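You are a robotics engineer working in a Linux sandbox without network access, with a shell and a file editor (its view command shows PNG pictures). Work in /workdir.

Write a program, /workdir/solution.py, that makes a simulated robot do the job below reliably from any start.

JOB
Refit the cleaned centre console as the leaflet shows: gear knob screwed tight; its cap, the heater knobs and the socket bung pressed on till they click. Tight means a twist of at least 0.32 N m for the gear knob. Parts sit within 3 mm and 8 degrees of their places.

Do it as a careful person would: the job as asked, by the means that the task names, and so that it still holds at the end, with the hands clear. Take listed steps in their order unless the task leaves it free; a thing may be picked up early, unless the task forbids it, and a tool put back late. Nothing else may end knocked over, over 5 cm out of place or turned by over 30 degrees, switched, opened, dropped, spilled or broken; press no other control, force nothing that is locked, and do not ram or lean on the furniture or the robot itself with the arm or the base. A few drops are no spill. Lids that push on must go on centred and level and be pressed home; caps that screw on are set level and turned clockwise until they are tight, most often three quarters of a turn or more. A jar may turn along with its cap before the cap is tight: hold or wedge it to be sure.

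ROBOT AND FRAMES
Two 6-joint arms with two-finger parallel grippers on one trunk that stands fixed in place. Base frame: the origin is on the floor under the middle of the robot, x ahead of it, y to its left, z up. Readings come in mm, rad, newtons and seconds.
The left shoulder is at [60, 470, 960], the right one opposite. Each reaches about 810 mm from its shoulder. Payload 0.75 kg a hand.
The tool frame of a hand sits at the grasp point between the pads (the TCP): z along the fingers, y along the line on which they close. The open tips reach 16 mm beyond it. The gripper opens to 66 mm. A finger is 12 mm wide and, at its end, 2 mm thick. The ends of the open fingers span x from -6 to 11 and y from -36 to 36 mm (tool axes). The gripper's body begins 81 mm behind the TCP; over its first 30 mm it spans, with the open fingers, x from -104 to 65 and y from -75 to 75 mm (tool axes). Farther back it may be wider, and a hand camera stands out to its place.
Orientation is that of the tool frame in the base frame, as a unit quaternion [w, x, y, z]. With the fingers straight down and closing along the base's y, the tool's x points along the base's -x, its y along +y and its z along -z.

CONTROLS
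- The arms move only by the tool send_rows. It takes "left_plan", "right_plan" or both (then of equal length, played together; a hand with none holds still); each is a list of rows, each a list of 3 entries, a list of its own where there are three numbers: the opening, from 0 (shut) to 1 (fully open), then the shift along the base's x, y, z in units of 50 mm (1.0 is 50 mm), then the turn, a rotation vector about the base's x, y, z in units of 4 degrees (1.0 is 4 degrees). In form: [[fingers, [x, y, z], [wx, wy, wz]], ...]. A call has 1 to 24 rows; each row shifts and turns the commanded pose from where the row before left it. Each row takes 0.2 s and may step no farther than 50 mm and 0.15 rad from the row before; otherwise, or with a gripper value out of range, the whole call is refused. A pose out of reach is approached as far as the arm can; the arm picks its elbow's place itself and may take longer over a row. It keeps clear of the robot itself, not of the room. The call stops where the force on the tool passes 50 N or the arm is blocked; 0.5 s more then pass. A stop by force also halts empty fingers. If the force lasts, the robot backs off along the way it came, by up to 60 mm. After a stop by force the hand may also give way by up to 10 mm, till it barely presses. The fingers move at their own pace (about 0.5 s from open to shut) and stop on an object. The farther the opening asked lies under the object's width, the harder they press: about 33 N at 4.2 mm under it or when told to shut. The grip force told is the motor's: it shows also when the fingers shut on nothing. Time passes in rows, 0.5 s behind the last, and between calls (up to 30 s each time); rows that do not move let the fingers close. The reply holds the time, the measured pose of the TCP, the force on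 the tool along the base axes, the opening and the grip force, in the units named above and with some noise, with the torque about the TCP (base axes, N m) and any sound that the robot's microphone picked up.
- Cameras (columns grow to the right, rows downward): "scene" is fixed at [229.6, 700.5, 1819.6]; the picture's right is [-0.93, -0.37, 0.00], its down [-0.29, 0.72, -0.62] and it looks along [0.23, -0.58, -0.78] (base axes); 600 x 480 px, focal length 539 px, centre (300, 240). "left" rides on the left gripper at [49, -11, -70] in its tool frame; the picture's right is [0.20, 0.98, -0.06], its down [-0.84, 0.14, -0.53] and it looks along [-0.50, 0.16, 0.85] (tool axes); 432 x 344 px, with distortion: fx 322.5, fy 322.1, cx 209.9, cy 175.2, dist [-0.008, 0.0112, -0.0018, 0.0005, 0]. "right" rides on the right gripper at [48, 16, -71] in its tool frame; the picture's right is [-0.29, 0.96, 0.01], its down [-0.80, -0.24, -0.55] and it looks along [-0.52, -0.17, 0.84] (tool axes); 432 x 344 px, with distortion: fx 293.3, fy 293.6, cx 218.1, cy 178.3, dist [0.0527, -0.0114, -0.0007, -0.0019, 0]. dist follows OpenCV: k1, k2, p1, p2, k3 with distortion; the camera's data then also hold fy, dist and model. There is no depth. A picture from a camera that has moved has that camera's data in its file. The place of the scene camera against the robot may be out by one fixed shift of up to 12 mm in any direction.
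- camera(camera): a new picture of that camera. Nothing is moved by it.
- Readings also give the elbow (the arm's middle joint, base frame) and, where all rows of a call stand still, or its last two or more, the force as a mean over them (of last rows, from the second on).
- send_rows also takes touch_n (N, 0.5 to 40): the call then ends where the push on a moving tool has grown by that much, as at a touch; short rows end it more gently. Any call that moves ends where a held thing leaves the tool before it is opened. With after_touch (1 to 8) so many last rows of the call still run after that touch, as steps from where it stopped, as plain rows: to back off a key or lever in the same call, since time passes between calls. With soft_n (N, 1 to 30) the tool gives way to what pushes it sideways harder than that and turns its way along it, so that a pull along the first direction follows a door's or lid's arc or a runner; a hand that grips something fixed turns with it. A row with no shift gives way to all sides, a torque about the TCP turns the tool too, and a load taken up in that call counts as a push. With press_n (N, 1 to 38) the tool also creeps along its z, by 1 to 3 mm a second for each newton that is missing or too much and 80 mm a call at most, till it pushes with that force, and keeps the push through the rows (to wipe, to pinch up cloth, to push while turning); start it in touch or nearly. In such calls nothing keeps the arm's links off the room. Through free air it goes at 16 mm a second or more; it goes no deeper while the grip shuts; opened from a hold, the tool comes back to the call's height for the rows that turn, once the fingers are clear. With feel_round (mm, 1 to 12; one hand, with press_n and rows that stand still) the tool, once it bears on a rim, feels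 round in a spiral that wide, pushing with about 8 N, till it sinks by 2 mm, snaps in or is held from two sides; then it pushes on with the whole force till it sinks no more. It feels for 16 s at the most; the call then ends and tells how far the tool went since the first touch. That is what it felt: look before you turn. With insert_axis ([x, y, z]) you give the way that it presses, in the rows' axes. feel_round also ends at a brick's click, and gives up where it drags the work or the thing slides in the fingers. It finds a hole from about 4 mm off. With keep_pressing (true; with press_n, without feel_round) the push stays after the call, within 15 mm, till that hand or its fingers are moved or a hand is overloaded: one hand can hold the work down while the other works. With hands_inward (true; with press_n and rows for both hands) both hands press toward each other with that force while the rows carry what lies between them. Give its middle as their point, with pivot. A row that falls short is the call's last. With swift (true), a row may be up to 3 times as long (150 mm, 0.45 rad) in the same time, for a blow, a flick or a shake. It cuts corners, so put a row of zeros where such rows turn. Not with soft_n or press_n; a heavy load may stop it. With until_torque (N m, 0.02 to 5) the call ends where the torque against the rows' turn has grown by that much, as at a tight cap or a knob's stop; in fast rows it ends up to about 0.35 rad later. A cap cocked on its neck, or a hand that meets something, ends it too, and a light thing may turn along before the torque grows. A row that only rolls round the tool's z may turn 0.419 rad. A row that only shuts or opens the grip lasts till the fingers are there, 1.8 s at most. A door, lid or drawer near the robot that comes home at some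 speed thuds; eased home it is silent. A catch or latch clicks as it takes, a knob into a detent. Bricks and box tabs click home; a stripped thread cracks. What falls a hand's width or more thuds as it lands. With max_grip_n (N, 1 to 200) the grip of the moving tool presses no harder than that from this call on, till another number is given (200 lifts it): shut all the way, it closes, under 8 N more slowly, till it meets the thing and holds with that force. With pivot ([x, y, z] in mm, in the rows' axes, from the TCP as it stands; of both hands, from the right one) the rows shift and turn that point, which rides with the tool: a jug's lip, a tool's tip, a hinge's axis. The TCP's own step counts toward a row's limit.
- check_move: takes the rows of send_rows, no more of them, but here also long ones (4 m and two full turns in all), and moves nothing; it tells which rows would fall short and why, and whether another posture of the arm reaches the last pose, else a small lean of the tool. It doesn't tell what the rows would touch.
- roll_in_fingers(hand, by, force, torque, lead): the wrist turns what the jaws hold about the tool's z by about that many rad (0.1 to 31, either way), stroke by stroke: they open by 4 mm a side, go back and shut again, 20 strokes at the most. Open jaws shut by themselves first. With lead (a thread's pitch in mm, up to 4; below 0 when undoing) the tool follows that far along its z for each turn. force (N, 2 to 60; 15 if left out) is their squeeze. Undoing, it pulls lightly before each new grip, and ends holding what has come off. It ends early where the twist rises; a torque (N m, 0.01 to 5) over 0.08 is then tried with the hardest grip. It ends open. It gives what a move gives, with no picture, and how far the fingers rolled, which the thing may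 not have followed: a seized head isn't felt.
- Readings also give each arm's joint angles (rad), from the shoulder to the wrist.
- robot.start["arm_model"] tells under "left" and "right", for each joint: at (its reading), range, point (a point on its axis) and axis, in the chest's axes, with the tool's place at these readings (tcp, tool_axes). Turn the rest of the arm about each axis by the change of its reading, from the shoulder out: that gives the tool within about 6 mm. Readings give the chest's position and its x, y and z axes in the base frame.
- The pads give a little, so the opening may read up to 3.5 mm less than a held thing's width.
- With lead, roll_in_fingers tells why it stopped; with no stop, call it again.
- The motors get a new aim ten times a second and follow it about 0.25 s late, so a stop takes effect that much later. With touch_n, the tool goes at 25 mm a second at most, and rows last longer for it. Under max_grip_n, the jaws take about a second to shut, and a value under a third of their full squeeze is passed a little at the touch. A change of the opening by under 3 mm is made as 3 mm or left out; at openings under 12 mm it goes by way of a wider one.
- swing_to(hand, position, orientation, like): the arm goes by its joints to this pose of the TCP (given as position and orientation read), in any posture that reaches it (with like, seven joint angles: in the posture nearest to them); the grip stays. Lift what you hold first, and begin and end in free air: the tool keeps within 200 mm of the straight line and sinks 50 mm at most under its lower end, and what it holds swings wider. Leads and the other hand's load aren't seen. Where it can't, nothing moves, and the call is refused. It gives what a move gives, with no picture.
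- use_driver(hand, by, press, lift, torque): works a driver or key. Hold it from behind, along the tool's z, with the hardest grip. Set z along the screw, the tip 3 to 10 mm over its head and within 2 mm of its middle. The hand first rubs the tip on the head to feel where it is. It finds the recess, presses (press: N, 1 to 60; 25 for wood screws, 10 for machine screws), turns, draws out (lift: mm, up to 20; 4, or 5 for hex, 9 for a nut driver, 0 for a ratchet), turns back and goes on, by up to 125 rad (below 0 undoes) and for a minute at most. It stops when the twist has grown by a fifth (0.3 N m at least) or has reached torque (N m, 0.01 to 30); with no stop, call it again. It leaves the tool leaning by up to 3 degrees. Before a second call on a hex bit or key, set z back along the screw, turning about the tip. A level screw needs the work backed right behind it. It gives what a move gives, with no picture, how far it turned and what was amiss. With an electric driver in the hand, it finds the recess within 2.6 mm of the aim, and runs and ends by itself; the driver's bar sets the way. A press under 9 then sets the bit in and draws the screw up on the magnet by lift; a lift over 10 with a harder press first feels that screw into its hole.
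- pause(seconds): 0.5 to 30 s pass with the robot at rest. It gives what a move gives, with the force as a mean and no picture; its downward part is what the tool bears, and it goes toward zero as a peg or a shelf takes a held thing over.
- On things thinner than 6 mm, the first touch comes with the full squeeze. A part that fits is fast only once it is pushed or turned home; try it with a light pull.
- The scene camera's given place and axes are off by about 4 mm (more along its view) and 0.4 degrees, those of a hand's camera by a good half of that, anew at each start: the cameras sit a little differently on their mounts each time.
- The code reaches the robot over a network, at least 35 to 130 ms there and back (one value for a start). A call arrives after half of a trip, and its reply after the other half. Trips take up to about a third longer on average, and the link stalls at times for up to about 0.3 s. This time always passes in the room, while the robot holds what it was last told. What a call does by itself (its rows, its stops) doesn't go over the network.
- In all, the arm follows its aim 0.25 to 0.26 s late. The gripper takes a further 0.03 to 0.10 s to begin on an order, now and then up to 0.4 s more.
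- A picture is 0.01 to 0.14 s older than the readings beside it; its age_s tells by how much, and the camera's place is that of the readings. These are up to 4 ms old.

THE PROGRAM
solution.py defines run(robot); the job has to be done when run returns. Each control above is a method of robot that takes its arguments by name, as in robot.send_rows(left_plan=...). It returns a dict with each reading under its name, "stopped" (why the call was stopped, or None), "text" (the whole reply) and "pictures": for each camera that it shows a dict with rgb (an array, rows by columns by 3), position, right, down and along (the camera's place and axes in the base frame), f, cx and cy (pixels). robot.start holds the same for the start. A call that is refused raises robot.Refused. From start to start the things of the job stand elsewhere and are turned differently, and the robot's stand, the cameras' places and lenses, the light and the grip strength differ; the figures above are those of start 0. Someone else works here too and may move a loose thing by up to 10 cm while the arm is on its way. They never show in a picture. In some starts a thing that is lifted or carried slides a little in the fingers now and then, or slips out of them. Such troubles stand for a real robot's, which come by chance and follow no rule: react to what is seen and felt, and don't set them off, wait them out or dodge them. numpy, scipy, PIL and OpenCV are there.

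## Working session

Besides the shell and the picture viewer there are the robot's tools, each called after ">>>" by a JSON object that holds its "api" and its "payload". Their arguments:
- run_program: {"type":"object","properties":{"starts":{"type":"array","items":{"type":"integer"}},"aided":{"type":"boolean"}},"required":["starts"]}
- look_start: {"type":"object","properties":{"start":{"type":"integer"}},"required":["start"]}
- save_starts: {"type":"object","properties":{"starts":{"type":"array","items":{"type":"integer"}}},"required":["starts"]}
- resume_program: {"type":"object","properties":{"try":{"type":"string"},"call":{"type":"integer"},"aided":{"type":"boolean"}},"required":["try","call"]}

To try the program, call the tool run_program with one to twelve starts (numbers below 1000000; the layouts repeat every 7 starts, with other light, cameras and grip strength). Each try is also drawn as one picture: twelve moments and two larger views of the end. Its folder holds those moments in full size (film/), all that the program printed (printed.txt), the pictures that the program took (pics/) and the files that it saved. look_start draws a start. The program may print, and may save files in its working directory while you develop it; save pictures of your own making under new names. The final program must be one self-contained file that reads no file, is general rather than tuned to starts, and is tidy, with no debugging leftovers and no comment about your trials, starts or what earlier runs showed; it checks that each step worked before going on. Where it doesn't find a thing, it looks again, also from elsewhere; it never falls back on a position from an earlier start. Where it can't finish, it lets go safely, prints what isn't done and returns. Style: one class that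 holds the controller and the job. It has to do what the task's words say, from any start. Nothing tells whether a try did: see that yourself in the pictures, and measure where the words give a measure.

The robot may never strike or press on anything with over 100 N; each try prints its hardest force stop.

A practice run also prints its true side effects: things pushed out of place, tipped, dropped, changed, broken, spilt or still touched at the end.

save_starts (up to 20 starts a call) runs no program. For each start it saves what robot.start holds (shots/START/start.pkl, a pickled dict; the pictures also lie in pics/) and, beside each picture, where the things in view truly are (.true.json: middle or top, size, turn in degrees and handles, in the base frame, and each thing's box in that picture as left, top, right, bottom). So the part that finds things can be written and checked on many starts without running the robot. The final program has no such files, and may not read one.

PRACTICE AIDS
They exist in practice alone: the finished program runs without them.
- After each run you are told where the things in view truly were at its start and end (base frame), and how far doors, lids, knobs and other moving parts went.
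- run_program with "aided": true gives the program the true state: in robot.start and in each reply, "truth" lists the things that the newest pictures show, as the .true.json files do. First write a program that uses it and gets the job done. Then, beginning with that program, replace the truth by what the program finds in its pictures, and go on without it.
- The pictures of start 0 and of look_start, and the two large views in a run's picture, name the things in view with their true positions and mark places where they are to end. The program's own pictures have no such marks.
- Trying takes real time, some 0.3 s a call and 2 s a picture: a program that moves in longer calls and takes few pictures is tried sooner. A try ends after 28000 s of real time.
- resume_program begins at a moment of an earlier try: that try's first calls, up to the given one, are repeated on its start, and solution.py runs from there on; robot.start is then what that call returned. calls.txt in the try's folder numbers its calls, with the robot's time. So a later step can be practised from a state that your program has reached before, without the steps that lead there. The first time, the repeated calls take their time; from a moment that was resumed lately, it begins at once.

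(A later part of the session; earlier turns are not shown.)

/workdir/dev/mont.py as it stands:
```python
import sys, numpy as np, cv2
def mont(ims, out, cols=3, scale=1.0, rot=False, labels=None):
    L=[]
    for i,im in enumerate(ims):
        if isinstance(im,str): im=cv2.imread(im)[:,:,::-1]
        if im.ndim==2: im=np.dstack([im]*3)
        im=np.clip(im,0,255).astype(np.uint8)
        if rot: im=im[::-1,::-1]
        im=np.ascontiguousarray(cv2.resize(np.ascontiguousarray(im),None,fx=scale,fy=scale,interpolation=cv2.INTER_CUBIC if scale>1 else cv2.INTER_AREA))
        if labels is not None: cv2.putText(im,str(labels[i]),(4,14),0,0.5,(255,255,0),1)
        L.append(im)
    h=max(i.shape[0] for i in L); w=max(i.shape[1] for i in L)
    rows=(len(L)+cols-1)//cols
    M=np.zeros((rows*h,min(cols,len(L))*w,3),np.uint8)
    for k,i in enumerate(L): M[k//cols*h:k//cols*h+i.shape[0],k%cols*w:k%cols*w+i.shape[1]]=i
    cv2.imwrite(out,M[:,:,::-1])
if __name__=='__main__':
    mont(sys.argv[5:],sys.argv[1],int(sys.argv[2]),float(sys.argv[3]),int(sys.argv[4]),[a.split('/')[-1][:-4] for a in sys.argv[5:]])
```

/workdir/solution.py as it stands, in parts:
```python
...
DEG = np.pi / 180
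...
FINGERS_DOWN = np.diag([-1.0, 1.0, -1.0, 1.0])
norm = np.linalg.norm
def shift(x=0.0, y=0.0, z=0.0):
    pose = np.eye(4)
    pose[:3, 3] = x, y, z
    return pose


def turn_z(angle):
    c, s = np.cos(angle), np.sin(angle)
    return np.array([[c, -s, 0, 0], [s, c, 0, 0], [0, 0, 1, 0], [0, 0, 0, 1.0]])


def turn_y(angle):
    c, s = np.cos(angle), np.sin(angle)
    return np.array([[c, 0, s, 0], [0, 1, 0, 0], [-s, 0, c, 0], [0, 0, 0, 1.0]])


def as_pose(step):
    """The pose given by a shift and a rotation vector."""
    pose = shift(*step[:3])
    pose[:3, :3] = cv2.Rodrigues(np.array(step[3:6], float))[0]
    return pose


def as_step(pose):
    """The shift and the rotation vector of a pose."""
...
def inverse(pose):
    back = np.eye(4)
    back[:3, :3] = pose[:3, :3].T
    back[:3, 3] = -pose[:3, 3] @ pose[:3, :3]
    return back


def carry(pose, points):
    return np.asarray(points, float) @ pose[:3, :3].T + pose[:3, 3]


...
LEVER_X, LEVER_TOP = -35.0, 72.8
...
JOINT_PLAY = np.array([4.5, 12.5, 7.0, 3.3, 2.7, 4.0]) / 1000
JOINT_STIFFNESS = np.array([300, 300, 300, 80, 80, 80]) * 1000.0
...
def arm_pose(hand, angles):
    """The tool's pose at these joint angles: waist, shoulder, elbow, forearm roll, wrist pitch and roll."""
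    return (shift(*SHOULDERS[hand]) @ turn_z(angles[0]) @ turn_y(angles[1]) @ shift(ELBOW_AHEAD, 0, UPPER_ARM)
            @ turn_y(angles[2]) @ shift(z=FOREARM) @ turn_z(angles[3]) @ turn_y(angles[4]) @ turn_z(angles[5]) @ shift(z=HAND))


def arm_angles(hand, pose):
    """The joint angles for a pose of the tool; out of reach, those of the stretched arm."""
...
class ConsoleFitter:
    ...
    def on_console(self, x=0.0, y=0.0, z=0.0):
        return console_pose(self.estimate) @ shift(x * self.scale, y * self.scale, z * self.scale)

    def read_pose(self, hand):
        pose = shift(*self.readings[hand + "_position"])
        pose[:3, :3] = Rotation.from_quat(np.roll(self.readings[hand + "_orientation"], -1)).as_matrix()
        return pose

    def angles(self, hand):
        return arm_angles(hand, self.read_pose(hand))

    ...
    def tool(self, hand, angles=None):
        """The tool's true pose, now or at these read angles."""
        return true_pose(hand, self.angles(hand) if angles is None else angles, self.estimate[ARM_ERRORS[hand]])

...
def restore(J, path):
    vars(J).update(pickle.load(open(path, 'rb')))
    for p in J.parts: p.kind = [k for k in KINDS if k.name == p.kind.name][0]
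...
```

```bash
cd /workdir && sed -E "s/'size': \[[^]]*\],//g; s/'name'://g; s/'foot_top_z'://g" runs/016_start0/printed.txt | head -75 | cut -c1-200
```

```text
   start 0 head -2.4 [ 1.3  1.  73.9] tilt 0.9 [ 3.  2. 10.] [-0.43  0.22  0.01] 45.8
   eased 1 head -2.3 [ 1.3  1.  74. ] tilt 1.1 [7. 7. 8.] [-0.27  0.34 -0.11] 45.8
range -40 45 -2.3388315477232613
   turn -10 2 head -12.3 [ 1.1  0.5 74.2] tilt 1.2 [-10. -11.  -3.] [ 0.35 -0.01  0.14] 45.8
   turn -20 3 head -22.0 [ 1.3  0.3 74.1] tilt 1.8 [-10. -12.  -3.] [0.28 0.06 0.13] 45.8
   turn -30 4 head -32.5 [ 1.5  0.5 74.2] tilt 2.2 [-10. -13.  -4.] [0.22 0.   0.13] 45.8
   turn -40 5 head -41.9 [ 1.7  0.2 74.2] tilt 2.5 [ -9. -14.  -4.] [-0.15  0.12  0.16] 45.8
  measure gear knob [-0.25  0.61 -0.07 -0.02 -0.    0.  ] sup 0.62 seen 1.00
STROKE 0 -55 55 height 68.8 [{ 'centre console', 'centre': [547.0, -70.0, 805.0],  'yaw': -80.0, 'tilt': 0,  [741.0, 869.0]}, { 'gear knob', 'centre': [541.0, -32.0, 889.0],  'yaw': -104.0, 'tilt': 0,
   gripped 13 head 55.3 [-0.2  0.6 74.1] tilt 0.0 [5. 4. 2.] [-0.09 -0.05 -0.18] 46.0
   turn 35 14 head 35.5 [-0.4  1.1 74.5] tilt 0.7 [18. 12. -3.] [-0.02  0.67  0.11] 46.0
   turn 15 15 head 15.9 [-0.3  1.  74.8] tilt 1.2 [18. 13. -7.] [0.2  0.33 0.1 ] 46.0
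   turn -5 16 head -3.9 [ 0.7  0.8 74.3] tilt 1.4 [ 6.  4. -4.] [0.26 0.08 0.08] 46.0
   turn -25 17 head -23.5 [-1.6  0.3 74. ] tilt 1.1 [-4. -9. -2.] [0.28 0.02 0.15] 46.0
   turn -45 18 head -43.6 [-1.4 -0.2 73.6] tilt 1.2 [-10. -15.  -3.] [ 0.48 -0.01  0.17] 46.0
  measure gear knob [-2.64 -0.44 -0.41 -0.05  0.01  0.  ] sup 0.61 seen 1.00
STROKE 1 -55 55 height 68.4 [{ 'centre console', 'centre': [545.0, -70.0, 805.0],  'yaw': -80.0, 'tilt': 0,  [741.0, 869.0]}, { 'gear knob', 'centre': [538.0, -32.0, 888.0],  'yaw': 157.0, 'tilt': 0, 
   gripped 24 head 56.0 [-2.9  0.2 73.7] tilt 0.1 [5. 2. 4.] [-0.07  0.03  0.08] 45.6
   turn 35 25 head 35.8 [-3.3  0.6 73.2] tilt 0.5 [15. 11. -1.] [-0.15  0.69  0.18] 45.6
   turn 15 26 head 16.4 [-3.   1.2 73.1] tilt 1.1 [16. 11. -3.] [-0.17  0.46  0.15] 45.6
   turn -5 27 head -3.0 [-2.5  0.9 73.1] tilt 1.0 [-1. -2. -2.] [ 0.   -0.07  0.08] 45.6
   turn -25 28 head -22.3 [-2.1  0.7 73.2] tilt 1.1 [-6. -9. -1.] [-0.42  0.23  0.15] 45.6
   turn -45 29 head -42.2 [-1.9  0.5 73.1] tilt 0.8 [ -9. -15.   0.] [-0.21 -0.04  0.18] 45.6
  measure gear knob [ 0.17 -0.   -0.27 -0.04 -0.01  0.  ] sup 0.61 seen 1.00
STROKE 2 -55 55 height 68.2 [{ 'centre console', 'centre': [545.0, -70.0, 805.0],  'yaw': -80.0, 'tilt': 0,  [741.0, 869.0]}, { 'gear knob', 'centre': [538.0, -32.0, 888.0],  'yaw': 57.0, 'tilt': 0,  
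   gripped 33 head 56.2 [-2.7  0.2 73.5] tilt 0.1 [12.  6.  6.] [-0.14 -0.13  0.13] 46.0
   turn 35 34 head 35.9 [-2.9  0.3 73.6] tilt 0.1 [15.  9. -2.] [0.04 0.27 0.2 ] 46.0
   turn 15 35 head 16.3 [-2.6  0.4 73.4] tilt 0.6 [15. 10. -3.] [-0.08  0.37  0.13] 46.0
   turn -5 36 head -3.2 [-2.2  0.5 73.3] tilt 0.7 [ 0. -1. -2.] [ 0.01 -0.05  0.14] 46.0
   turn -25 37 head -22.2 [-3.3  0.1 73.2] tilt 0.6 [-6. -9. -1.] [-0.26 -0.17  0.15] 46.0
   turn -45 38 head -42.5 [-3.1 -0.2 73.3] tilt 0.3 [-11. -16.   1.] [-0.13 -0.19  0.17] 46.0
  measure gear knob [-0.88  0.31 -0.61 -0.01  0.01  0.  ] sup 0.60 seen 1.00
STROKE 3 -55 55 height 67.6 [{ 'centre console', 'centre': [544.0, -69.0, 805.0],  'yaw': -79.0, 'tilt': 0,  [741.0, 869.0]}, { 'gear knob', 'centre': [537.0, -32.0, 888.0],  'yaw': -42.0, 'tilt': 0, 
   gripped 43 head 56.5 [-3.6  0.5 72.9] tilt 0.1 [9. 4. 7.] [-0.49 -0.13  0.13] 45.8
   turn 35 44 head 36.0 [-4.2  0.6 72.5] tilt 0.6 [14.  9. -1.] [0.04 0.25 0.14] 45.8
   turn 15 45 head 16.4 [-4.1  1.2 72.3] tilt 0.9 [14. 12. -3.] [-0.28  0.29  0.13] 45.8
   turn -5 46 head -2.9 [-3.6  1.  72.3] tilt 1.2 [ 5.  3. -2.] [-0.16 -0.08  0.09] 45.8
   turn -25 47 head -21.9 [-4.1  0.8 72.2] tilt 1.0 [-4. -9. -0.] [-0.34 -0.07  0.16] 45.8
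   turn -45 48 head -41.7 [-4.   0.7 71.9] tilt 0.7 [-12. -15.   3.] [-0.33  0.38  0.17] 45.8
  measure gear knob [-0.96  0.1  -0.41 -0.05 -0.01  0.  ] sup 0.60 seen 0.99
STROKE 4 -55 55 height 67.2 [{ 'centre console', 'centre': [544.0, -69.0, 805.0],  'yaw': -79.0, 'tilt': 0,  [741.0, 869.0]}, { 'gear knob', 'centre': [537.0, -32.0, 887.0],  'yaw': -143.0, 'tilt': 0,
   gripped 52 head 56.3 [-4.5  0.6 72.4] tilt 0.2 [-22. -13.   2.] [ 0.21 -0.35 -0.2 ] 46.0
   turn 35 53 head 35.7 [-5.5  0.7 71.9] tilt 0.7 [16. 12. -2.] [-0.08  0.47  0.15] 46.0
   turn 15 54 head 16.3 [-6.   1.2 72.4] tilt 1.3 [18. 14. -6.] [0.06 0.2  0.13] 46.0
   turn -5 55 head -2.2 [-5.1  1.5 71.6] tilt 1.3 [ 7.  4. -3.] [-0.02 -0.3   0.12] 46.0
   turn -25 56 head -21.3 [-8.1  0.9 71.7] tilt 0.6 [-4. -7. -1.] [-0.34  0.    0.2 ] 46.0
   turn -45 57 head -41.6 [-8.   0.7 71.7] tilt 0.8 [-12. -18.   2.] [-0.06  0.04  0.17] 46.0
  measure gear knob [-3.53 -0.49 -0.54 -0.01  0.    0.  ] sup 0.60 seen 0.93
STROKE 5 -55 55 height 66.7 [{ 'centre console', 'centre': [540.0, -70.0, 805.0],  'yaw': -78.0, 'tilt': 0,  [741.0, 869.0]}, { 'gear knob', 'centre': [533.0, -33.0, 887.0],  'yaw': 112.0, 'tilt': 0, 
   gripped 66 head 56.4 [-8.1  0.1 71.9] tilt 0.2 [2. 2. 3.] [ 0.2  -0.34 -0.16] 45.4
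   turn 35 67 head 36.6 [-9.7  0.8 71.3] tilt 0.8 [18. 15. -6.] [-0.21 -0.03  0.15] 45.2
   turn 15 68 head 17.3 [-12.3   0.8  71.1] tilt 1.0 [19. 16. -8.] [-0.21 -0.11  0.12] 45.2
   turn -5 69 head -2.0 [-12.4   1.   71.1] tilt 1.1 [ 2.  1. -4.] [-0.22 -0.35  0.12] 45.2
   turn -25 70 head -21.7 [-12.9   1.1  70.6] tilt 0.7 [ -8. -10.  -2.] [-0.42 -0.28  0.21] 45.2
   turn -45 71 head -42.4 [-12.2   1.6  70.6] tilt 0.3 [-14. -20.   0.] [-0.09  0.15  0.23] 45.2
  measure gear knob [-4.16 -0.79 -0.74 -0.02 -0.01 -0.  ] sup 0.60 seen 0.92
STROKE 6 -55 55 height 66.1 [{ 'centre console', 'centre': [537.0, -70.0, 805.0],  'yaw': -78.0, 'tilt': 0,  [741.0, 869.0]}, { 'gear knob', 'centre': [529.0, -34.0, 886.0],  'yaw': -1.0, 'tilt': 0,  
   gripped 78 head 56.3 [-12.2  -0.7  71.2] tilt 0.2 [5. 8. 8.] [-0.05  0.41  0.09] 43.8
   turn 35 79 head 37.9 [-14.9   1.   69.8] tilt 2.4 [17. 16. -6.] [-0.3  -0.77  0.24] 43.6
   turn 15 80 head 18.3 [-16.2   0.5  69.7] tilt 2.8 [16. 17. -8.] [-0.54 -0.63  0.15] 43.6
   turn -5 81 head -2.0 [-16.1   0.9  69.4] tilt 3.1 [ 2.  3. -4.] [-0.35 -0.54  0.12] 43.6
   turn -25 82 head -21.4 [-16.7  -0.2  69.2] tilt 2.8 [ -8. -11.  -3.] [-0.62 -0.55  0.19] 43.6
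   turn -45 83 head -42.6 [-14.2   0.   69.6] tilt 2.3 [-17. -21.   1.] [-0.27 -0.02  0.25] 43.6
  measure gear knob [-4.63 -2.9  -0.33  0.05  0.06  0.  ] sup 0.76 seen 0.91
STROKE 7 -55 55 height 65.8 [{ 'centre console', 'centre': [533.0, -73.0, 805.0],  'yaw': -76.0, 'tilt': 0,  [741.0, 869.0]}, { 'gear knob', 'centre': [524.0, -36.0, 886.0],  'yaw': -71.0, 'tilt': 0, 
   gripped 90 head 55.9 [-16.9  -3.6  70.8] tilt 0.2 [-17.  -4.  14.] [-0.13  0.65  0.01] 42.8
   ! 91 stopped in row 5 (right hand): the torque grew by the amount asked; the commanded pose is now the measured one {'stopped in row 5 (right hand)': 'the torque grew by the amount asked; the comma
   turn 35 91 head 39.4 [-20.6   1.3  69.2] tilt 5.9 [-10.  -7.  -2.] [ 0.26 -0.84 -0.21] 42.6
clock: 374.0
left_position: [312.9, 561.5, 1045.9]
left_orientation: [0.013, -0.011, 1.0, -0.002]
left_force: [-1.1, 0.0, -0.5]
left_ft_torque: [-0.04, 0.02, 0.01]
left_finger_gap: 66.0
left_grip_force: 0.1
```

```bash
cd /workdir && cat > tmp/a.py <<'EOF'
import sys,pickle
sys.path.insert(0,'/workdir')
from solution import *
log=pickle.load(open('runs/016_start0/log.pkl','rb'))
J=object.__new__(ConsoleFitter); restore(J,'runs/014_start0/state207.pkl'); h='right'
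axis=J.on_console(LEVER_X,0,0)[:3,3]; C=J.arms[h].command.copy()
for i,(n,kw,r) in enumerate(log):
    if n=='send_rows':
        for g,d,w in kw['right_plan']:
            C[:3,3]+=np.array(d)*50; C[:3,:3]=as_pose([0,0,0,*np.array(w)*4*DEG])[:3,:3]@C[:3,:3]
    J.readings.update(r); T=J.tool(h); TC=J.tool(h,arm_angles(h,C))
    print(i,n[:4],(carry(T,(3,0,12))-axis).round(1),'cmd',(carry(TC,(3,0,12))-axis).round(1),np.round(r['right_force']),r['right_finger_gap'],(arm_angles(h,C)-J.angles(h))*1000//1)
EOF
python tmp/a.py | head -82
```

```text
0 star [ 0.8  0.6 99.6] cmd [ 3.9  2.9 97.5] [ 3.  2. 10.] 45.8 [  4.  11. -12. -21. -10.  20.]
1 send [ 0.7  0.5 99.7] cmd [  4.1   1.4 103.1] [7. 7. 8.] 45.8 [  4.   2. -12. -28.  -3.  17.]
2 send [ 0.4  0.  99.8] cmd [  2.7   6.5 111. ] [-10. -11.  -3.] 45.8 [ 11.   2. -34. -29.  10.  21.]
3 send [ 0.3 -0.1 99.7] cmd [  2.8   6.3 111.6] [-10. -12.  -3.] 45.8 [ 11.  11. -55. -23.  31.  17.]
4 send [ 0.3  0.2 99.9] cmd [  2.7   6.  112. ] [-10. -13.  -4.] 45.8 [  7.  13. -60. -11.  33.  -1.]
5 send [ 0.3  0.1 99.8] cmd [  2.5   5.3 112.2] [ -9. -14.  -4.] 45.8 [  7.  26. -88.  -7.  52.   1.]
6 send [  0.2  -0.7 103.4] cmd [  2.5   5.3 112.2] [ -9. -10.  -1.] 62.0 [  6.  27. -78.  -3.  38.  -6.]
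7 send [-1.5 -2.5 98.7] cmd [  3.5   0.2 106.3] [-17. -10.   0.] 62.0 [  2. -14.   3.  -5. -28. -19.]
8 send [ -0.8  -0.7 100.3] cmd [  4.1   1.8 107.6] [-18. -10.   0.] 62.0 [  1. -26.  31.   1. -47. -21.]
9 send [  0.4   0.3 102. ] cmd [  4.6   2.2 107.9] [-3. -2.  1.] 62.0 [  1. -32.  46.   0. -53. -21.]
10 send [ 0.6  1.  99.4] cmd [  4.4   2.  106.2] [0. 0. 1.] 62.0 [  2. -33.  43.  -5. -47. -23.]
11 send [-0.   0.5 98.3] cmd [  4.1   1.3 105.7] [8. 5. 2.] 62.0 [  2. -31.  36.  -9. -43. -16.]Traceback (most recent call last):
  File "/workdir/tmp/a.py", line 12, in <module>
    print(i,n[:4],(carry(T,(3,0,12))-axis).round(1),'cmd',(carry(TC,(3,0,12))-axis).round(1),np.round(r['right_force']),r['right_finger_gap'],(arm_angles(h,C)-J.angles(h))*1000//1)
                                                                                                      ~^^^^^^^^^^^^^^^
KeyError: 'right_force'
```

View /workdir/runs/016_start0/film.png

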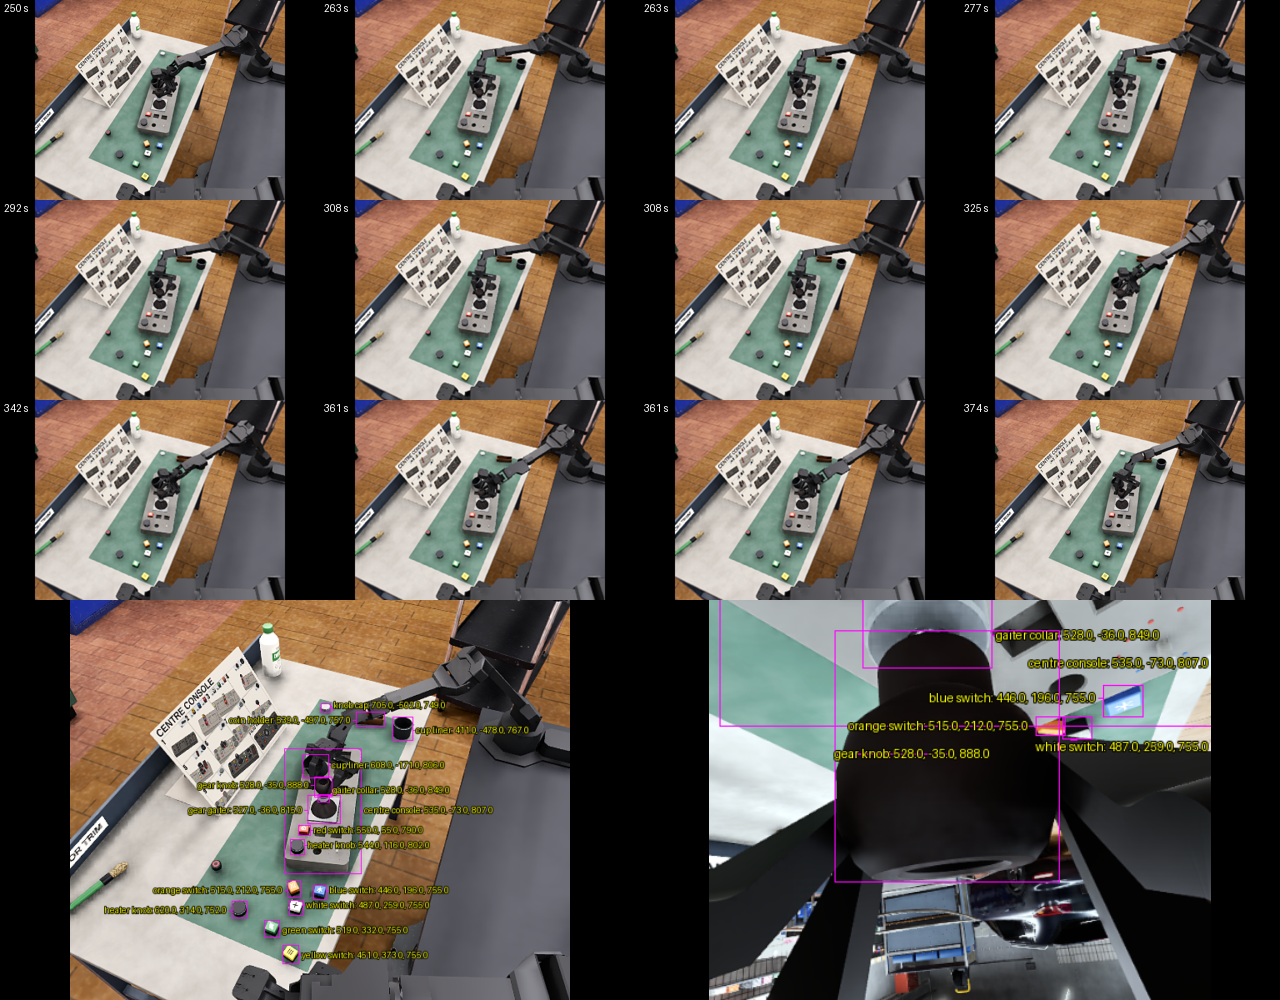

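```bash
cd /workdir && sed -i "s/np.round(r\['right_force'\]),r\['right_finger_gap'\]/np.round(J.readings['right_force']),J.gap(h),np.array(J.readings['right_ft_torque'])/" tmp/a.py && python tmp/a.py | sed -n '13,26p;44,92p'
```

```text
12 came [-0.   0.5 98.3] cmd [  4.1   1.3 105.7] [8. 5. 2.] 62.0 [-0.11  0.16  0.01] [  2. -31.  36.  -9. -43. -16.]
13 send [-0.2  0.4 98.3] cmd [  4.1   1.3 105.7] [5. 4. 2.] 46.0 [-0.09 -0.05 -0.18] [  2. -30.  33.  -9. -42. -14.]
14 send [-0.6  0.6 98.6] cmd [  0.5   4.3 118.7] [18. 12. -3.] 46.0 [-0.02  0.67  0.11] [ 14. -44.  19. -30. -38.   8.]
15 send [-0.8  0.5 98.9] cmd [ -0.4   5.  120.6] [18. 13. -7.] 46.0 [0.2  0.33 0.1 ] [ 17. -36.   2. -60. -21.  48.]
16 send [-0.   0.4 98.4] cmd [ -0.7   8.  110.7] [ 6.  4. -4.] 46.0 [0.26 0.08 0.08] [ 18.  -6. -26. -60.  16.  50.]
17 send [-2.2  0.1 98.1] cmd [ -1.2   9.1 110.7] [-4. -9. -2.] 46.0 [0.28 0.02 0.15] [ 15.   6. -46. -22.  29.  11.]
18 send [-2.1 -0.1 97.7] cmd [ -0.7   9.1 110.6] [-10. -15.  -3.] 46.0 [ 0.48 -0.01  0.17] [ 11.  18. -70.  -3.  36. -16.]
19 send [ -2.7   2.8 101.5] cmd [ -0.7   9.1 110.6] [-10. -13.  -0.] 62.0 [ 0.19  0.03 -0.04] [  7.  15. -52.  -6.  24. -12.]
20 send [-1.  -0.8 99.5] cmd [  4.5   1.8 107.1] [-17.  -9.  -0.] 62.0 [-0.07  0.03 -0.1 ] [  2. -16.   8.  -4. -34. -21.]
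21 send [ -0.7   0.5 100.4] cmd [  5.1   2.4 107.6] [-18. -10.   0.] 62.0 [-0.17  0.07 -0.03] [  1. -24.  27.  -4. -46. -21.]
22 send [  0.6  -0.2 100.3] cmd [  5.6   2.1 107.3] [-17. -10.  -0.] 62.0 [-0.05 -0.08 -0.12] [  3. -28.  33.  -8. -50. -18.]
23 came [  0.6  -0.2 100.3] cmd [  5.6   2.1 107.3] [-17. -10.  -0.] 62.0 [-0.05 -0.08 -0.12] [  3. -28.  33.  -8. -50. -18.]
24 send [ -2.3   0.9 100.8] cmd [  5.6   2.1 107.3] [5. 2. 4.] 45.6 [-0.07  0.03  0.08] [  1. -24.  26. -12. -53.  -9.]
25 send [ -2.7   0.9 100.3] cmd [  0.9   4.1 118.4] [15. 11. -1.] 45.6 [-0.15  0.69  0.18] [ 10. -33.   7. -27. -34.  13.]
43 send [ -2.8   1.2 100.6] cmd [  4.9   2.5 107. ] [9. 4. 7.] 45.8 [-0.49 -0.13  0.13] [  0. -31.  43.  -6. -64. -16.]
44 send [ -3.5   1.1 100.3] cmd [  0.4   3.7 116.6] [14.  9. -1.] 45.8 [0.04 0.25 0.14] [  8. -34.  16. -17. -43.   6.]
45 send [ -3.5   1.1 100.1] cmd [ -1.    3.9 118.4] [14. 12. -3.] 45.8 [-0.28  0.29  0.13] [ 11. -28.   0. -52. -21.  46.]
46 send [ -3.2   0.7 100. ] cmd [ -2.4   7.5 108.2] [ 5.  3. -2.] 45.8 [-0.16 -0.08  0.09] [ 12.   3. -28. -37.  14.  42.]
47 send [ -3.8   0.3 100. ] cmd [ -3.6   9.4 107.3] [-4. -9. -0.] 45.8 [-0.34 -0.07  0.16] [ 13.  14. -49.  -2.  31.  15.]
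48 send [-3.6  0.2 99.7] cmd [ -2.6   9.9 106.5] [-12. -15.   3.] 45.8 [-0.33  0.38  0.17] [ 10.  27. -70.   3.  33.   5.]
49 send [ -4.4   2.9 100.4] cmd [ -2.6   9.9 106.5] [ -9. -14.   0.] 61.8 [-0.03 -0.12  0.07] [  7.  23. -63.   3.  31.  -7.]
50 send [ 0.7  0.1 98.2] cmd [  4.9   2.6 105.5] [-17. -10.   0.] 61.8 [-0.1   0.02 -0.07] [  1. -26.  31.   3. -45. -30.]
51 came [ 0.7  0.1 98.2] cmd [  4.9   2.6 105.5] [-17. -10.   0.] 61.8 [-0.1   0.02 -0.07] [  1. -26.  31.   3. -45. -30.]
52 send [-3.5  2.1 99.2] cmd [  4.9   2.6 105.5] [-22. -13.   2.] 46.0 [ 0.21 -0.35 -0.2 ] [ -1. -30.  39.  -9. -62. -16.]
53 send [-4.3  1.7 98.7] cmd [ -0.6   2.8 116.1] [16. 12. -2.] 46.0 [-0.08  0.47  0.15] [  6. -36.  15. -21. -34.   6.]
54 send [-4.9  1.5 99.2] cmd [ -2.3   2.6 117.7] [18. 14. -6.] 46.0 [0.06 0.2  0.13] [  7. -29.  -2. -47.  -9.  42.]
55 send [-4.   1.2 98.4] cmd [ -4.2   6.5 107.5] [ 7.  4. -3.] 46.0 [-0.02 -0.3   0.12] [ 15.  -3. -24. -58.  20.  68.]
56 send [-6.7  0.3 98.5] cmd [ -5.5   8.6 106.3] [-4. -7. -1.] 46.0 [-0.34  0.    0.2 ] [ 12.  14. -49. -10.  31.  24.]
57 send [-6.5 -0.3 98.4] cmd [ -4.    9.6 105.5] [-12. -18.   2.] 46.0 [-0.06  0.04  0.17] [ 10.  26. -65.  -7.  24.   8.]
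58 send [-5.7  1.7 99.1] cmd [ -4.    9.6 105.5] [-10. -13.   1.] 62.0 [-0.1   0.07 -0.06] [  8.  21. -57.  -3.  25.   0.]
59 send [-1.1  0.4 98.2] cmd [  4.4   2.4 105.3] [-18. -10.  -0.] 62.0 [-0.12 -0.06 -0.11] [  2. -17.  10.  -8. -35. -14.]
60 send [-0.8  1.1 98.9] cmd [  5.2   2.3 105.1] [-18. -11.   0.] 62.0 [ 0.12 -0.03 -0.05] [  2. -30.  38.  -9. -55. -15.]
61 send [-0.6  1.2 96.8] cmd [  5.9   1.6 104.5] [9. 6. 3.] 62.4 [-0.02  0.26  0.08] [  1. -30.  32. -14. -49. -13.]
62 send [-0.5  1.2 96.8] cmd [  6.4   0.9 103.9] [10.  6.  4.] 62.4 [-0.12  0.29  0.05] [  2. -29.  28. -21. -47.  -7.]
63 send [-0.7  0.7 96.9] cmd [  6.9   0.1 103.3] [-19. -11.  -1.] 62.2 [ 0.15 -0.07  0.02] [ -2. -33.  44.  -9. -59. -17.]
64 send [-0.3  1.3 93.8] cmd [  7.4  -0.3 102.9] [10.  7.  2.] 62.4 [-0.03  0.24  0.13] [ -3. -33.  35. -12. -48. -14.]
65 came [-0.3  1.3 93.8] cmd [  7.4  -0.3 102.9] [10.  7.  2.] 62.4 [-0.03  0.24  0.13] [ -3. -33.  35. -12. -48. -14.]
66 send [-6.1  5.6 94.6] cmd [  7.4  -0.3 102.9] [2. 2. 3.] 45.4 [ 0.2  -0.34 -0.16] [-12. -31.  33. -14. -55. -11.]
67 send [-6.3  5.1 94. ] cmd [  0.5   3.3 116. ] [18. 15. -6.] 45.2 [-0.21 -0.03  0.15] [ -1. -41.  10. -25. -28.  28.]
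68 send [-7.8  3.6 93.9] cmd [ -1.    3.5 118. ] [19. 16. -8.] 45.2 [-0.21 -0.11  0.12] [  3. -35.  -6. -52. -17.  63.]
69 send [-7.2  2.  93.9] cmd [ -2.5   7.4 108.1] [ 2.  1. -4.] 45.2 [-0.22 -0.35  0.12] [  8.  -4. -32. -51.  11.  68.]
70 send [-7.5  0.4 93.4] cmd [ -3.6   9.4 107.3] [ -8. -10.  -2.] 45.2 [-0.42 -0.28  0.21] [  9.   8. -52. -10.  24.  25.]
71 send [-7.2 -1.  93.3] cmd [ -2.4  10.  106.7] [-14. -20.   0.] 45.2 [-0.09  0.15  0.23] [  7.  20. -73.  -4.  20.  -3.]
72 send [-4.7  3.7 98.9] cmd [ -2.4  10.  106.7] [-6. -9.  0.] 62.2 [-0.11  0.15  0.  ] [  6.  20. -62.   2.  32. -10.]
73 send [-5.4  3.5 97. ] cmd [  5.2   2.2 104.7] [-18.  -9.   0.] 62.4 [-0.08  0.04 -0.08] [ -8.  -9.  -4.  -4. -31. -15.]
74 send [-5.1  5.9 97. ] cmd [  9.1   0.3 103. ] [9. 7. 7.] 63.2 [-0.21  0.36  0.2 ] [-11. -18.  12. -23. -45.  -7.]
75 send [-5.   7.  96.5] cmd [ 13.   -3.3 100.1] [-13.  -6.   4.] 63.0 [0.01 0.31 0.14] [-18. -16.  14. -32. -48.  -3.]
76 send [-4.7  6.3 94.3] cmd [17.  -7.7 96.8] [1. 2. 7.] 63.4 [0.03 0.57 0.14] [-24. -19.  22. -37. -57.  -9.]
77 came [-4.7  6.3 94.3] cmd [17.  -7.7 96.8] [1. 2. 7.] 63.4 [0.03 0.57 0.14] [-24. -19.  22. -37. -57.  -9.]
78 send [-10.8  11.6  95.3] cmd [17.  -7.7 96.8] [5. 8. 8.] 43.8 [-0.05  0.41  0.09] [-36. -18.  24. -34. -63. -10.]
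79 send [-10.1  11.2  94.5] cmd [  4.8   1.5 116. ] [17. 16. -6.] 43.6 [-0.3  -0.77  0.24] [-21. -37.   7. -13. -26.  37.]
80 send [-8.3  8.3 94.5] cmd [  3.5   2.  118. ] [16. 17. -8.] 43.6 [-0.54 -0.63  0.15] [-11. -37.   3. -38. -25.  66.]
81 send [-5.9  5.1 94.2] cmd [  2.2   5.8 108.1] [ 2.  3. -4.] 43.6 [-0.35 -0.54  0.12] [ -2.  -6. -26. -39.   5.  60.]
82 send [-5.5  0.4 93.9] cmd [  1.    7.6 107.2] [ -8. -11.  -3.] 43.6 [-0.62 -0.55  0.19] [  6.  12. -56. -18.  26.  42.]
83 send [-3.4 -3.4 94.2] cmd [  1.7   7.9 106.4] [-17. -21.   1.] 43.6 [-0.27 -0.02  0.25] [  7.  22. -71.  -6.  15.  13.]
84 send [-1.8  0.  96.4] cmd [  1.7   7.9 106.4] [ -7. -10.   0.] 61.6 [-0.09  0.12  0.01] [  7.  21. -68.  -3.  29.  -7.]
85 send [-10.6  11.6 100.2] cmd [  9.   -0.3 104.4] [-19.  -8.   1.] 62.0 [-0.01  0.04 -0.18] [-27.  -9.   3. -11. -36. -17.]
86 send [-9.6 13.  99.3] cmd [17.1 -7.5 96.5] [1. 5. 8.] 63.2 [-0.06  0.64  0.15] [-33. -16.  28. -48. -61. -14.]
87 send [-9.1 13.5 98. ] cmd [ 24.6 -15.9  89.1] [ 0.  6. 13.] 63.4 [-0.09  0.77  0.11] [-48.  -7.  29. -58. -64. -10.]
88 send [-8.4 11.3 92.2] cmd [ 31.6 -24.8  83.6] [-13.  -2.  10.] 63.6 [-0.1   0.7   0.08] [-61.  -5.  25. -62. -65.  -7.]
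89 came [-8.4 11.3 92.2] cmd [ 31.6 -24.8  83.6] [-13.  -2.  10.] 63.6 [-0.1   0.7   0.08] [-61.  -5.  25. -62. -65.  -7.]
90 send [-10.2  13.1  95.5] cmd [ 31.6 -24.8  83.6] [-17.  -4.  14.] 42.8 [-0.13  0.65  0.01] [-66.  -6.  39. -55. -78. -17.]
91 send [-9.8 12.8 95.3] cmd [ 12.   -6.9 113.5] [-10.  -7.  -2.] 42.6 [ 0.26 -0.84 -0.21] [-37. -41.  23. -17. -38.  60.]
```

```bash
cd /workdir && cat > tmp/a.py <<'EOF'
import sys,pickle
sys.path.insert(0,'/workdir')
from solution import *
log=pickle.load(open(sys.argv[1]+'/log.pkl','rb'))
J=object.__new__(ConsoleFitter); J.readings=dict(log[0][2])
for h in ('right','left'):
  J.readings=dict(log[0][2]); C=J.read_pose(h)
  for i,(n,kw,r) in enumerate(log):
    if n=='send_rows' and h+'_plan' in kw:
        L=0; R=0; q=[arm_angles(h,C)]
        for g,d,w in kw[h+'_plan']:
            C[:3,3]+=np.array(d)*50; C[:3,:3]=as_pose([0,0,0,*np.array(w)*4*DEG])[:3,:3]@C[:3,:3]; L+=norm(d)*50; R+=norm(w)*4; q.append(arm_angles(h,C))
        J.readings.update(r); T=J.read_pose(h); b=J.angles(h)[0]
        if r['stopped']: C=T.copy()
        if L>40: print(h,i,'L %4.0f R %3.0f'%(L,R),((C-T)[:3,3]@turn_z(b)[:3,:3]).round(1),(as_step(inverse(T)@C)[3:]*1000).round(),((arm_angles(h,C)-J.angles(h))*1000).round(),J.angles(h).round(1),'minelb %.2f'%np.array(q)[:,2].min())
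EOF
python tmp/a.py runs/014_start0
```

```text
right 2 L  284 R  26 [ 4.3 -1.9  2.2] [ 18. -17.  -0.] [  3.   4. -14. -18.  -6.   5.] [0.5 0.7 1.  0.  1.5 0. ] minelb 1.00
right 4 L   85 R  55 [ 5.9 -2.2  2. ] [39. -2. -3.] [  4.  -6.   4. -22. -31.   5.] [ 0.4  0.8  1.  -0.   1.4 -1. ] minelb 0.98
right 8 L   73 R  63 [ 5.8  3.  10.7] [ 18. -28. -13.] [ 13. -13.  -9. -39.  -8.  32.] [ 0.6  0.5  1.7 -0.   0.6 -0.1] minelb 0.91
right 10 L  512 R  44 [-1.8  0.3 -3.5] [24.  1.  2.] [ 17. -12.  23. -22. -21.  22.] [-0.4 -0.3  2.  -0.   1.5 -0.5] minelb 1.65
right 86 L  377 R  38 [ 8.5  1.4 -0.8] [-4. -3.  4.] [  3.  21. -31.   2.   5.   2.] [ 0.4  0.4  1.9 -0.4  0.7  1.1] minelb 1.87
right 94 L   40 R   2 [10.6  0.1 10. ] [-11. -22.  11.] [  4.  -2. -33.  -6.  14.  11.] [ 0.4  0.4  1.9 -0.4  0.7  1. ] minelb 1.83
right 96 L  336 R  60 [3.5 3.4 0.3] [20. -3. -8.] [ 13.  15. -28. -25.  10.  13.] [ 0.5  0.9  0.9 -0.   1.1 -0.1] minelb 0.75
right 108 L   58 R   1 [ 4.2  4.3 17.1] [ 18. -29. -10.] [ 14. -18. -17. -22.   7.  10.] [ 0.5  0.8  0.9 -0.   1.1 -0.1] minelb 0.87
right 111 L  212 R  10 [ 5.1 -2.  10.7] [ 31. -28.  -0.] [  4. -19.   2. -33. -23.  31.] [ 0.1  0.5  1.6  0.1  0.6 -0.5] minelb 0.92
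right 120 L   44 R   1 [11.   3.2 19. ] [ 40. -40.   1.] [ 17. -21. -19. -53. -14.  62.] [ 0.2  0.6  1.5  0.1  0.6 -0.5] minelb 1.51
right 122 L  491 R  21 [3.  2.  7.3] [ 16. -22.   1.] [  9.  -2. -13. -20.  -6.  13.] [ 0.8  0.9  0.5 -0.1  1.3 -0. ] minelb 0.53
right 143 L   47 R   2 [ 2.8  3.4 19.3] [ 19. -33.   0.] [ 12. -25. -10. -26.   1.  23.] [ 0.8  0.7  1.  -0.   1.  -0.1] minelb 0.85
right 146 L  651 R  49 [-1.1 -0.7 -2.3] [22.  0. -2.] [ 12. -10.  17. -21. -17.  13.] [-0.4 -0.3  2.  -0.   1.5 -0.5] minelb 0.94
right 182 L  565 R  32 [7.4 3.8 5.8] [ 18. -23.  -4.] [ 12.   9. -29. -29.  -4.  27.] [ 0.2  0.9  0.9  0.   0.8 -0.2] minelb 0.92
right 190 L   46 R   2 [11.  -0.6 34. ] [ 29. -54.   5.] [  6. -32. -32. -31.   7.  30.] [ 0.2  1.1  0.7 -0.   0.8 -0.1] minelb 0.69
right 192 L  500 R  30 [ 2.1  2.5 24.4] [ 15. -39.  -5.] [  9. -32.  -9. -20.   1.  12.] [ 0.8  0.8  0.9 -0.1  1.  -0. ] minelb 0.53
left 1 L  164 R   2 [-1.7 -2.2 -3.1] [ 5. -6.  4.] [ -3.  -7.  16.  -7. -13.   2.] [ 0.4 -0.3  2.   0.   1.5  0.4] minelb 1.49
left 11 L  603 R  42 [ 4.5 -3.3  3.6] [ 14. -11.   5.] [ -1.  17. -44. -14.  16.   4.] [-0.8  0.9  0.7  0.   1.6 -0. ] minelb 0.66
left 13 L   78 R  55 [4.2 2.7 4.4] [ 38.  -4. -16.] [ 11. -22.  28. -19. -40.  -4.] [-0.7  1.   0.6  0.1  1.5 -1. ] minelb 0.61
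left 17 L   63 R  53 [ 4.9 -4.5 16.8] [ 21. -33.   2.] [ -1. -24.  -5. -28.  -5.  22.] [-0.8  0.7  1.3  0.   0.7 -0.1] minelb 0.66
left 19 L  347 R  71 [ 3.3  1.9 -1.3] [-3. 11.  0.] [  0.   8. -16.  12.  -0.  -8.] [-0.1  0.8  1.2 -0.6  1.2  1.9] minelb 1.19
left 29 L   42 R   1 [ 4.5 -2.5 12.8] [-11.  16.  20.] [-10. -19. -18.  20.  10. -16.] [-0.2  0.8  1.3 -0.6  1.2  1.9] minelb 1.25
left 31 L  337 R  29 [ 2.7 -3.9  1.6] [ 8. -3.  8.] [ -4.  19. -42.  -0.  24.  -5.] [-0.6  1.   0.8 -0.5  1.   1. ] minelb 0.71
left 44 L   57 R   1 [ 3.6  2.6 20. ] [-14. -19.  10.] [  5. -23. -16.  -0.  15.  -2.] [-0.5  0.9  0.9 -0.5  1.   1.1] minelb 0.76
left 47 L  220 R  63 [ 2.3  2.7 -1.3] [ 12.   1. -12.] [  9.  11. -17. -20.   5.  10.] [-0.4  0.9  1.   0.   0.9 -0.1] minelb 0.90
left 56 L   46 R   2 [11.6  1.9 24.4] [ 19. -46.  -4.] [  9. -19. -36. -24.   7.  20.] [-0.4  1.   0.9  0.   0.9 -0.1] minelb 0.90
left 58 L  180 R  14 [ 5.7 -1.2 18.2] [ 16. -30.   5.] [  3. -17. -22. -20.   9.  19.] [-0.6  0.8  1.  -0.   1.  -0. ] minelb 0.86
left 79 L   61 R   7 [ 2.8  3.3 -8.3] [11.  5. -2.] [ 10.  27. -25. -20.   3.  20.] [-0.6  0.9  1.  -0.   0.9 -0. ] minelb 1.01
left 82 L   60 R   1 [ 3.9  3.6 15.1] [ 11. -25.  -6.] [ 11. -19. -11. -18.   5.  15.] [-0.6  0.8  1.1 -0.   0.9 -0. ] minelb 1.02
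left 85 L  586 R  41 [-0.8  1.1 -3.6] [10.  1. -7.] [11.  1. 11. -9. -8.  5.] [ 0.4 -0.3  2.  -0.   1.5  0.3] minelb 1.10
left 148 L  583 R  38 [ 8.3 -4.5  6.7] [ 18. -20.   5.] [ -2.  12. -40. -33.   7.  31.] [-0.2  1.   1.1 -0.   0.5 -0. ] minelb 1.01
left 161 L  520 R  38 [ 4.9 -4.  25.5] [ 16. -43.   5.] [ -1. -20. -29. -22.   8.  15.] [-0.8  0.9  0.8 -0.1  0.8  0.1] minelb 0.71
left 177 L   62 R   2 [ 4.   4.4 20.8] [ 11. -33.  -3.] [ 12. -21. -17. -30.   8.  28.] [-0.8  0.8  1.1 -0.1  0.7  0.1] minelb 0.84
left 180 L  668 R  59 [-3.3  2.  -2. ] [ 7. -3. -4.] [ 12. -11.  17.  -9.  -7.  10.] [ 0.3 -0.2  1.9 -0.   1.4  0.3] minelb 1.03
left 181 L   41 R   5 [-1.1  1.6 -3.8] [ 5. -4. -6.] [ 11.  -4.  17.  -6. -14.   6.] [ 0.4 -0.3  1.9 -0.   1.5  0.3] minelb 1.89
```

```bash
cd /workdir && python - <<'EOF'
import pickle,numpy as np
for s in range(0,20,2):
    r=pickle.load(open(f'shots/{s}/start.pkl','rb')); print(s,r['left_position'],r['left_orientation'],r['right_position'],r['right_orientation'])
EOF
cat > tmp/sag.py <<'EOF'
import sys,pickle,glob
sys.path.insert(0,'/workdir')
from solution import *
from scipy.optimize import least_squares
J=object.__new__(ConsoleFitter); D=[]
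for f in sorted(glob.glob('runs/01[0-4]*/log.pkl')):
  log=pickle.load(open(f,'rb'))
  for h in ('right','left'):
    J.readings=dict(log[0][2]); T0=J.read_pose(h); q0=J.angles(h); C=T0.copy(); C[:3,:3]=FINGERS_DOWN[:3,:3]; C[2,3]+=8; rows=[]; z=np.zeros(6); qp=arm_angles(h,C)
    for i,(n,kw,r) in enumerate(log):
      if n=='send_rows' and h+'_plan' in kw:
        L=0; bad=False
        for g,d,w in kw[h+'_plan']:
            C[:3,3]+=np.array(d)*50; C[:3,:3]=as_pose([0,0,0,*np.array(w)*4*DEG])[:3,:3]@C[:3,:3]; L+=norm(d)*50
            q=arm_angles(h,C); z=np.clip(z+(q-qp)/JOINT_PLAY,-1,1); qp=q; bad|=q[2]<.3
        J.readings.update(r)
        if r['stopped'] or bad: break
        if L>25: rows.append((C.copy(),J.angles(h),z.copy()))
    if len(rows)>5: D.append((h,q0,rows,f))
def heights(q):
    A=turn_z(q[0])@turn_y(q[1])@shift(60,0,300); B=A@turn_y(q[2])@shift(z=300); C=B@turn_z(q[3])@turn_y(q[4])@turn_z(q[5])
    return np.array([A[2,3],B[2,3],(C@shift(z=200))[2,3],C[2,0]*100])
def G(q): return np.array([(heights(q+1e-5*e)-heights(q))/1e-5 for e in np.eye(6)])/JOINT_STIFFNESS[:,None]
Gs=[[G(q) for C,q,z in rows] for h,q0,rows,f in D]
def res(x):
    out=[]
    for n,(h,q0,rows,f) in enumerate(D):
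        for (C,q,z),g in zip(rows,Gs[n]): out.append(1000*(arm_angles(h,shift(*x[10+3*n:13+3*n])@C)-q-g@x[:4])-x[4:10]*z)
    return np.ravel(out)
s=least_squares(res,np.zeros(10+3*len(D)),loss='soft_l1',f_scale=3)
print(s.x[:10]); print(s.fun.reshape(-1,6).std(0),len(s.fun)/6, np.median(abs(s.fun.reshape(-1,6)),0))
for n,(h,q0,rows,f) in enumerate(D):
    C=arm_pose(h,q0); C[:3,:3]=FINGERS_DOWN[:3,:3]; C[2,3]+=8; C[:3,3]+=s.x[10+3*n:13+3*n]
    print(f,h,len(rows),s.x[10+3*n:13+3*n],(1000*(arm_angles(h,C)-q0)).round(),(1000*G(q0)@s.x[:4]).round())
EOF
python tmp/sag.py
```

```text
0 [327.3, 716.8, 1073.9] [-0.01, 0.0, 1.0, -0.009] [315.1, -160.2, 1087.7] [-0.006, -0.003, 1.0, -0.009]
2 [270.4, 105.0, 1068.8] [-0.005, 0.002, 1.0, 0.01] [273.5, -93.6, 1075.7] [-0.006, -0.003, 1.0, -0.01]
4 [309.0, 172.9, 1086.7] [-0.006, 0.002, 1.0, 0.009] [275.6, -87.2, 1073.8] [-0.005, -0.002, 1.0, -0.01]
6 [327.7, 133.5, 1051.3] [-0.007, 0.001, 1.0, 0.009] [324.0, -139.6, 1019.9] [-0.008, -0.003, 1.0, -0.009]
8 [338.6, 101.6, 1024.7] [-0.007, 0.002, 1.0, 0.01] [354.2, -220.7, 993.0] [-0.008, -0.003, 1.0, -0.007]
10 [362.3, 669.2, 978.0] [-0.011, -0.001, 1.0, -0.007] [390.1, -245.0, 1021.5] [-0.008, -0.002, 1.0, -0.006]
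12 [336.7, 248.6, 1015.8] [-0.008, 0.0, 1.0, 0.006] [333.2, -114.7, 1033.6] [-0.008, -0.003, 1.0, -0.009]
14 [325.4, 715.0, 957.9] [-0.01, 0.0, 1.0, -0.009] [324.0, -139.7, 1057.4] [-0.007, -0.003, 1.0, -0.008]
16 [319.4, 152.4, 1014.9] [-0.005, 0.002, 1.0, 0.008] [272.8, -95.5, 1063.5] [-0.005, -0.003, 1.0, -0.01]
18 [364.0, 204.6, 990.0] [-0.008, 0.002, 1.0, 0.007] [276.5, -81.8, 1062.3] [-0.005, -0.002, 1.0, -0.01]
[14.32  4.93  2.18 -0.93  4.44 14.65  8.15  2.37  2.43  4.41]
[3.42 8.27 8.72 3.85 6.45 5.59] 364.0 [1.88 3.42 4.87 2.09 4.16 3.86]
runs/010_start1/log.pkl left 9 [-0.25 -0.31  2.67] [ -0. -22.  -3.  -1.  -0.  -4.] [  0. -19.  -7.   1.  -1.  -0.]
runs/011_start1/log.pkl right 32 [0.22 1.19 1.44] [  2. -16. -10.  -0.   1.   8.] [  0. -16.  -7.  -1.  -1.   0.]
runs/011_start1/log.pkl left 31 [ 0.75 -0.39  1.87] [  1. -19.  -4.  -1.  -1.  -3.] [  0. -19.  -7.   1.  -1.  -0.]
runs/011_start5/log.pkl right 23 [ 2.42 -0.3   1.82] [ -3. -17.  -7.  -3.   1.   5.] [  0. -19.  -7.  -1.  -1.   0.]
runs/011_start5/log.pkl left 25 [ 2.17 -0.18  0.87] [  2. -14. -11.   1.   2.   0.] [  0. -16.  -7.   1.  -1.  -0.]
runs/012_start1/log.pkl left 91 [-0.3  -1.42  0.59] [ -2. -18.  -1.  -1.  -5.  -6.] [  0. -19.  -7.   1.  -1.  -0.]
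runs/013_start5/log.pkl left 60 [ 1.06 -0.1  -0.06] [  1. -16.  -4.   1.  -2.  -1.] [  0. -16.  -7.   1.  -1.  -0.]
runs/014_start0/log.pkl right 21 [-0.6  -0.7  -0.27] [ -1. -15.  -6.   2.  -1.   5.] [  0. -15.  -7.  -1.  -1.   0.]
runs/014_start0/log.pkl left 24 [1.38 1.22 1.6 ] [  0. -10. -20.  -0.   3.   0.] [  0. -12.  -7.  -1.  -1.   0.]
runs/014_start1/log.pkl right 21 [ 0.59 -0.21  0.01] [ -1. -18.  -2.  -0.  -5.   5.] [  0. -16.  -7.  -1.  -1.   0.]
runs/014_start1/log.pkl left 27 [ 0.29 -0.21  2.66] [  1. -21.  -4.  -1.   0.  -3.] [  0. -19.  -7.   1.  -1.  -0.]
```

```bash
cd /workdir && ls shots/7/pics runs/005_start1/pics | head -30; python dev/mont.py tmp/m.png 3 1 0 shots/{7,8,9,10,11,12,13,15,16}/pics/*scene.png; python - <<'EOF'
import json,glob,numpy as np
for s in range(7):
    t=json.load(open(glob.glob(f'/workdir/shots/{s}/pics/*scene*.true.json')[0])); t=t if isinstance(t,list) else t.get('things',t)
    c=t[0]; a=np.radians(c['yaw']); R=np.array([[np.cos(a),np.sin(a)],[-np.sin(a),np.cos(a)]])
    print(s,' '.join('%s(%d,%d)'%(q['name'][:3]+q['name'].split()[-1][:2],*(R@(np.array(q['centre'][:2])-c['centre'][:2]))) for q in t[1:]))
EOF
```

```text
runs/005_start1/pics:
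000_left.json
000_left.png
000_right.json
000_right.png
000_scene.json
000_scene.png
004_scene.json
004_scene.png
010_left.json
010_left.png
017_left.json
017_left.png
023_left.json
023_left.png
028_left.json
028_left.png
032_left.json
032_left.png
037_left.json
037_left.png
042_left.json
042_left.png
047_left.json
047_left.png
052_left.json
052_left.png
057_left.json
057_left.png
062_left.json
0 redsw(-335,57) blusw(-278,-53) yelsw(-451,-17) orasw(-282,17) gresw(-399,42) whisw(-333,-2) cupli(275,-108) cupli(379,-204) coiho(420,-82) geaga(307,4) gaico(-347,263) geakn(299,133) knoca(453,80) heakn(-264,143) heakn(-364,138)
1 redsw(-379,-63) blusw(-189,-186) yelsw(-489,-26) orasw(-241,-198) gresw(-250,-131) whisw(-443,-92) cupli(208,-187) cupli(316,-162) coiho(417,3) geaga(281,-24) gaico(-415,201) geakn(180,180) knoca(310,147) heakn(-270,-9) heakn(-338,24)
2 redsw(-291,-158) blusw(-99,-216) whisw(-396,-92) orasw(-160,-261) yelsw(-385,-150) gresw(-312,-264) cupli(322,-118) cupli(470,-57) coiho(436,62) geaga(344,5) gaico(-353,109) geakn(248,150) knoca(287,78) heakn(-300,-16) heakn(-304,-98)
3 redsw(-388,-74) blusw(-262,-134) gresw(-315,-143) orasw(-278,-43) yelsw(-490,-101) whisw(-501,34) cupli(165,-133) cupli(254,-130) coiho(373,35) geaga(280,-17) gaico(-460,163) geakn(246,134) knoca(215,231) heakn(-375,-17) heakn(-429,-24)
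4 redsw(-300,-97) blusw(-209,-199) gresw(-292,-196) orasw(-205,-147) whisw(-347,-85) yelsw(-398,-186) cupli(300,29) cupli(420,66) coiho(395,176) geaga(279,121) gaico(-421,46) geakn(233,213) knoca(314,217) heakn(-200,120) heakn(-282,11)
5 redsw(-335,-79) blusw(-212,-140) gresw(-390,-126) orasw(-275,-52) whisw(-431,-43) yelsw(-470,-121) cupli(278,-57) cupli(383,-53) coiho(394,98) geaga(301,66) gaico(-473,113) geakn(268,172) knoca(341,242) heakn(-346,37) heakn(-427,36)
6 redsw(-243,23) blusw(-265,-61) gresw(-335,-10) orasw(-306,-110) whisw(-432,-105) yelsw(-420,-53) cupli(150,-189) cupli(263,-158) coiho(369,-100) geaga(254,-56) gaico(-336,273) geakn(258,53) knoca(412,67) heakn(-320,112) heakn(-337,169)
```

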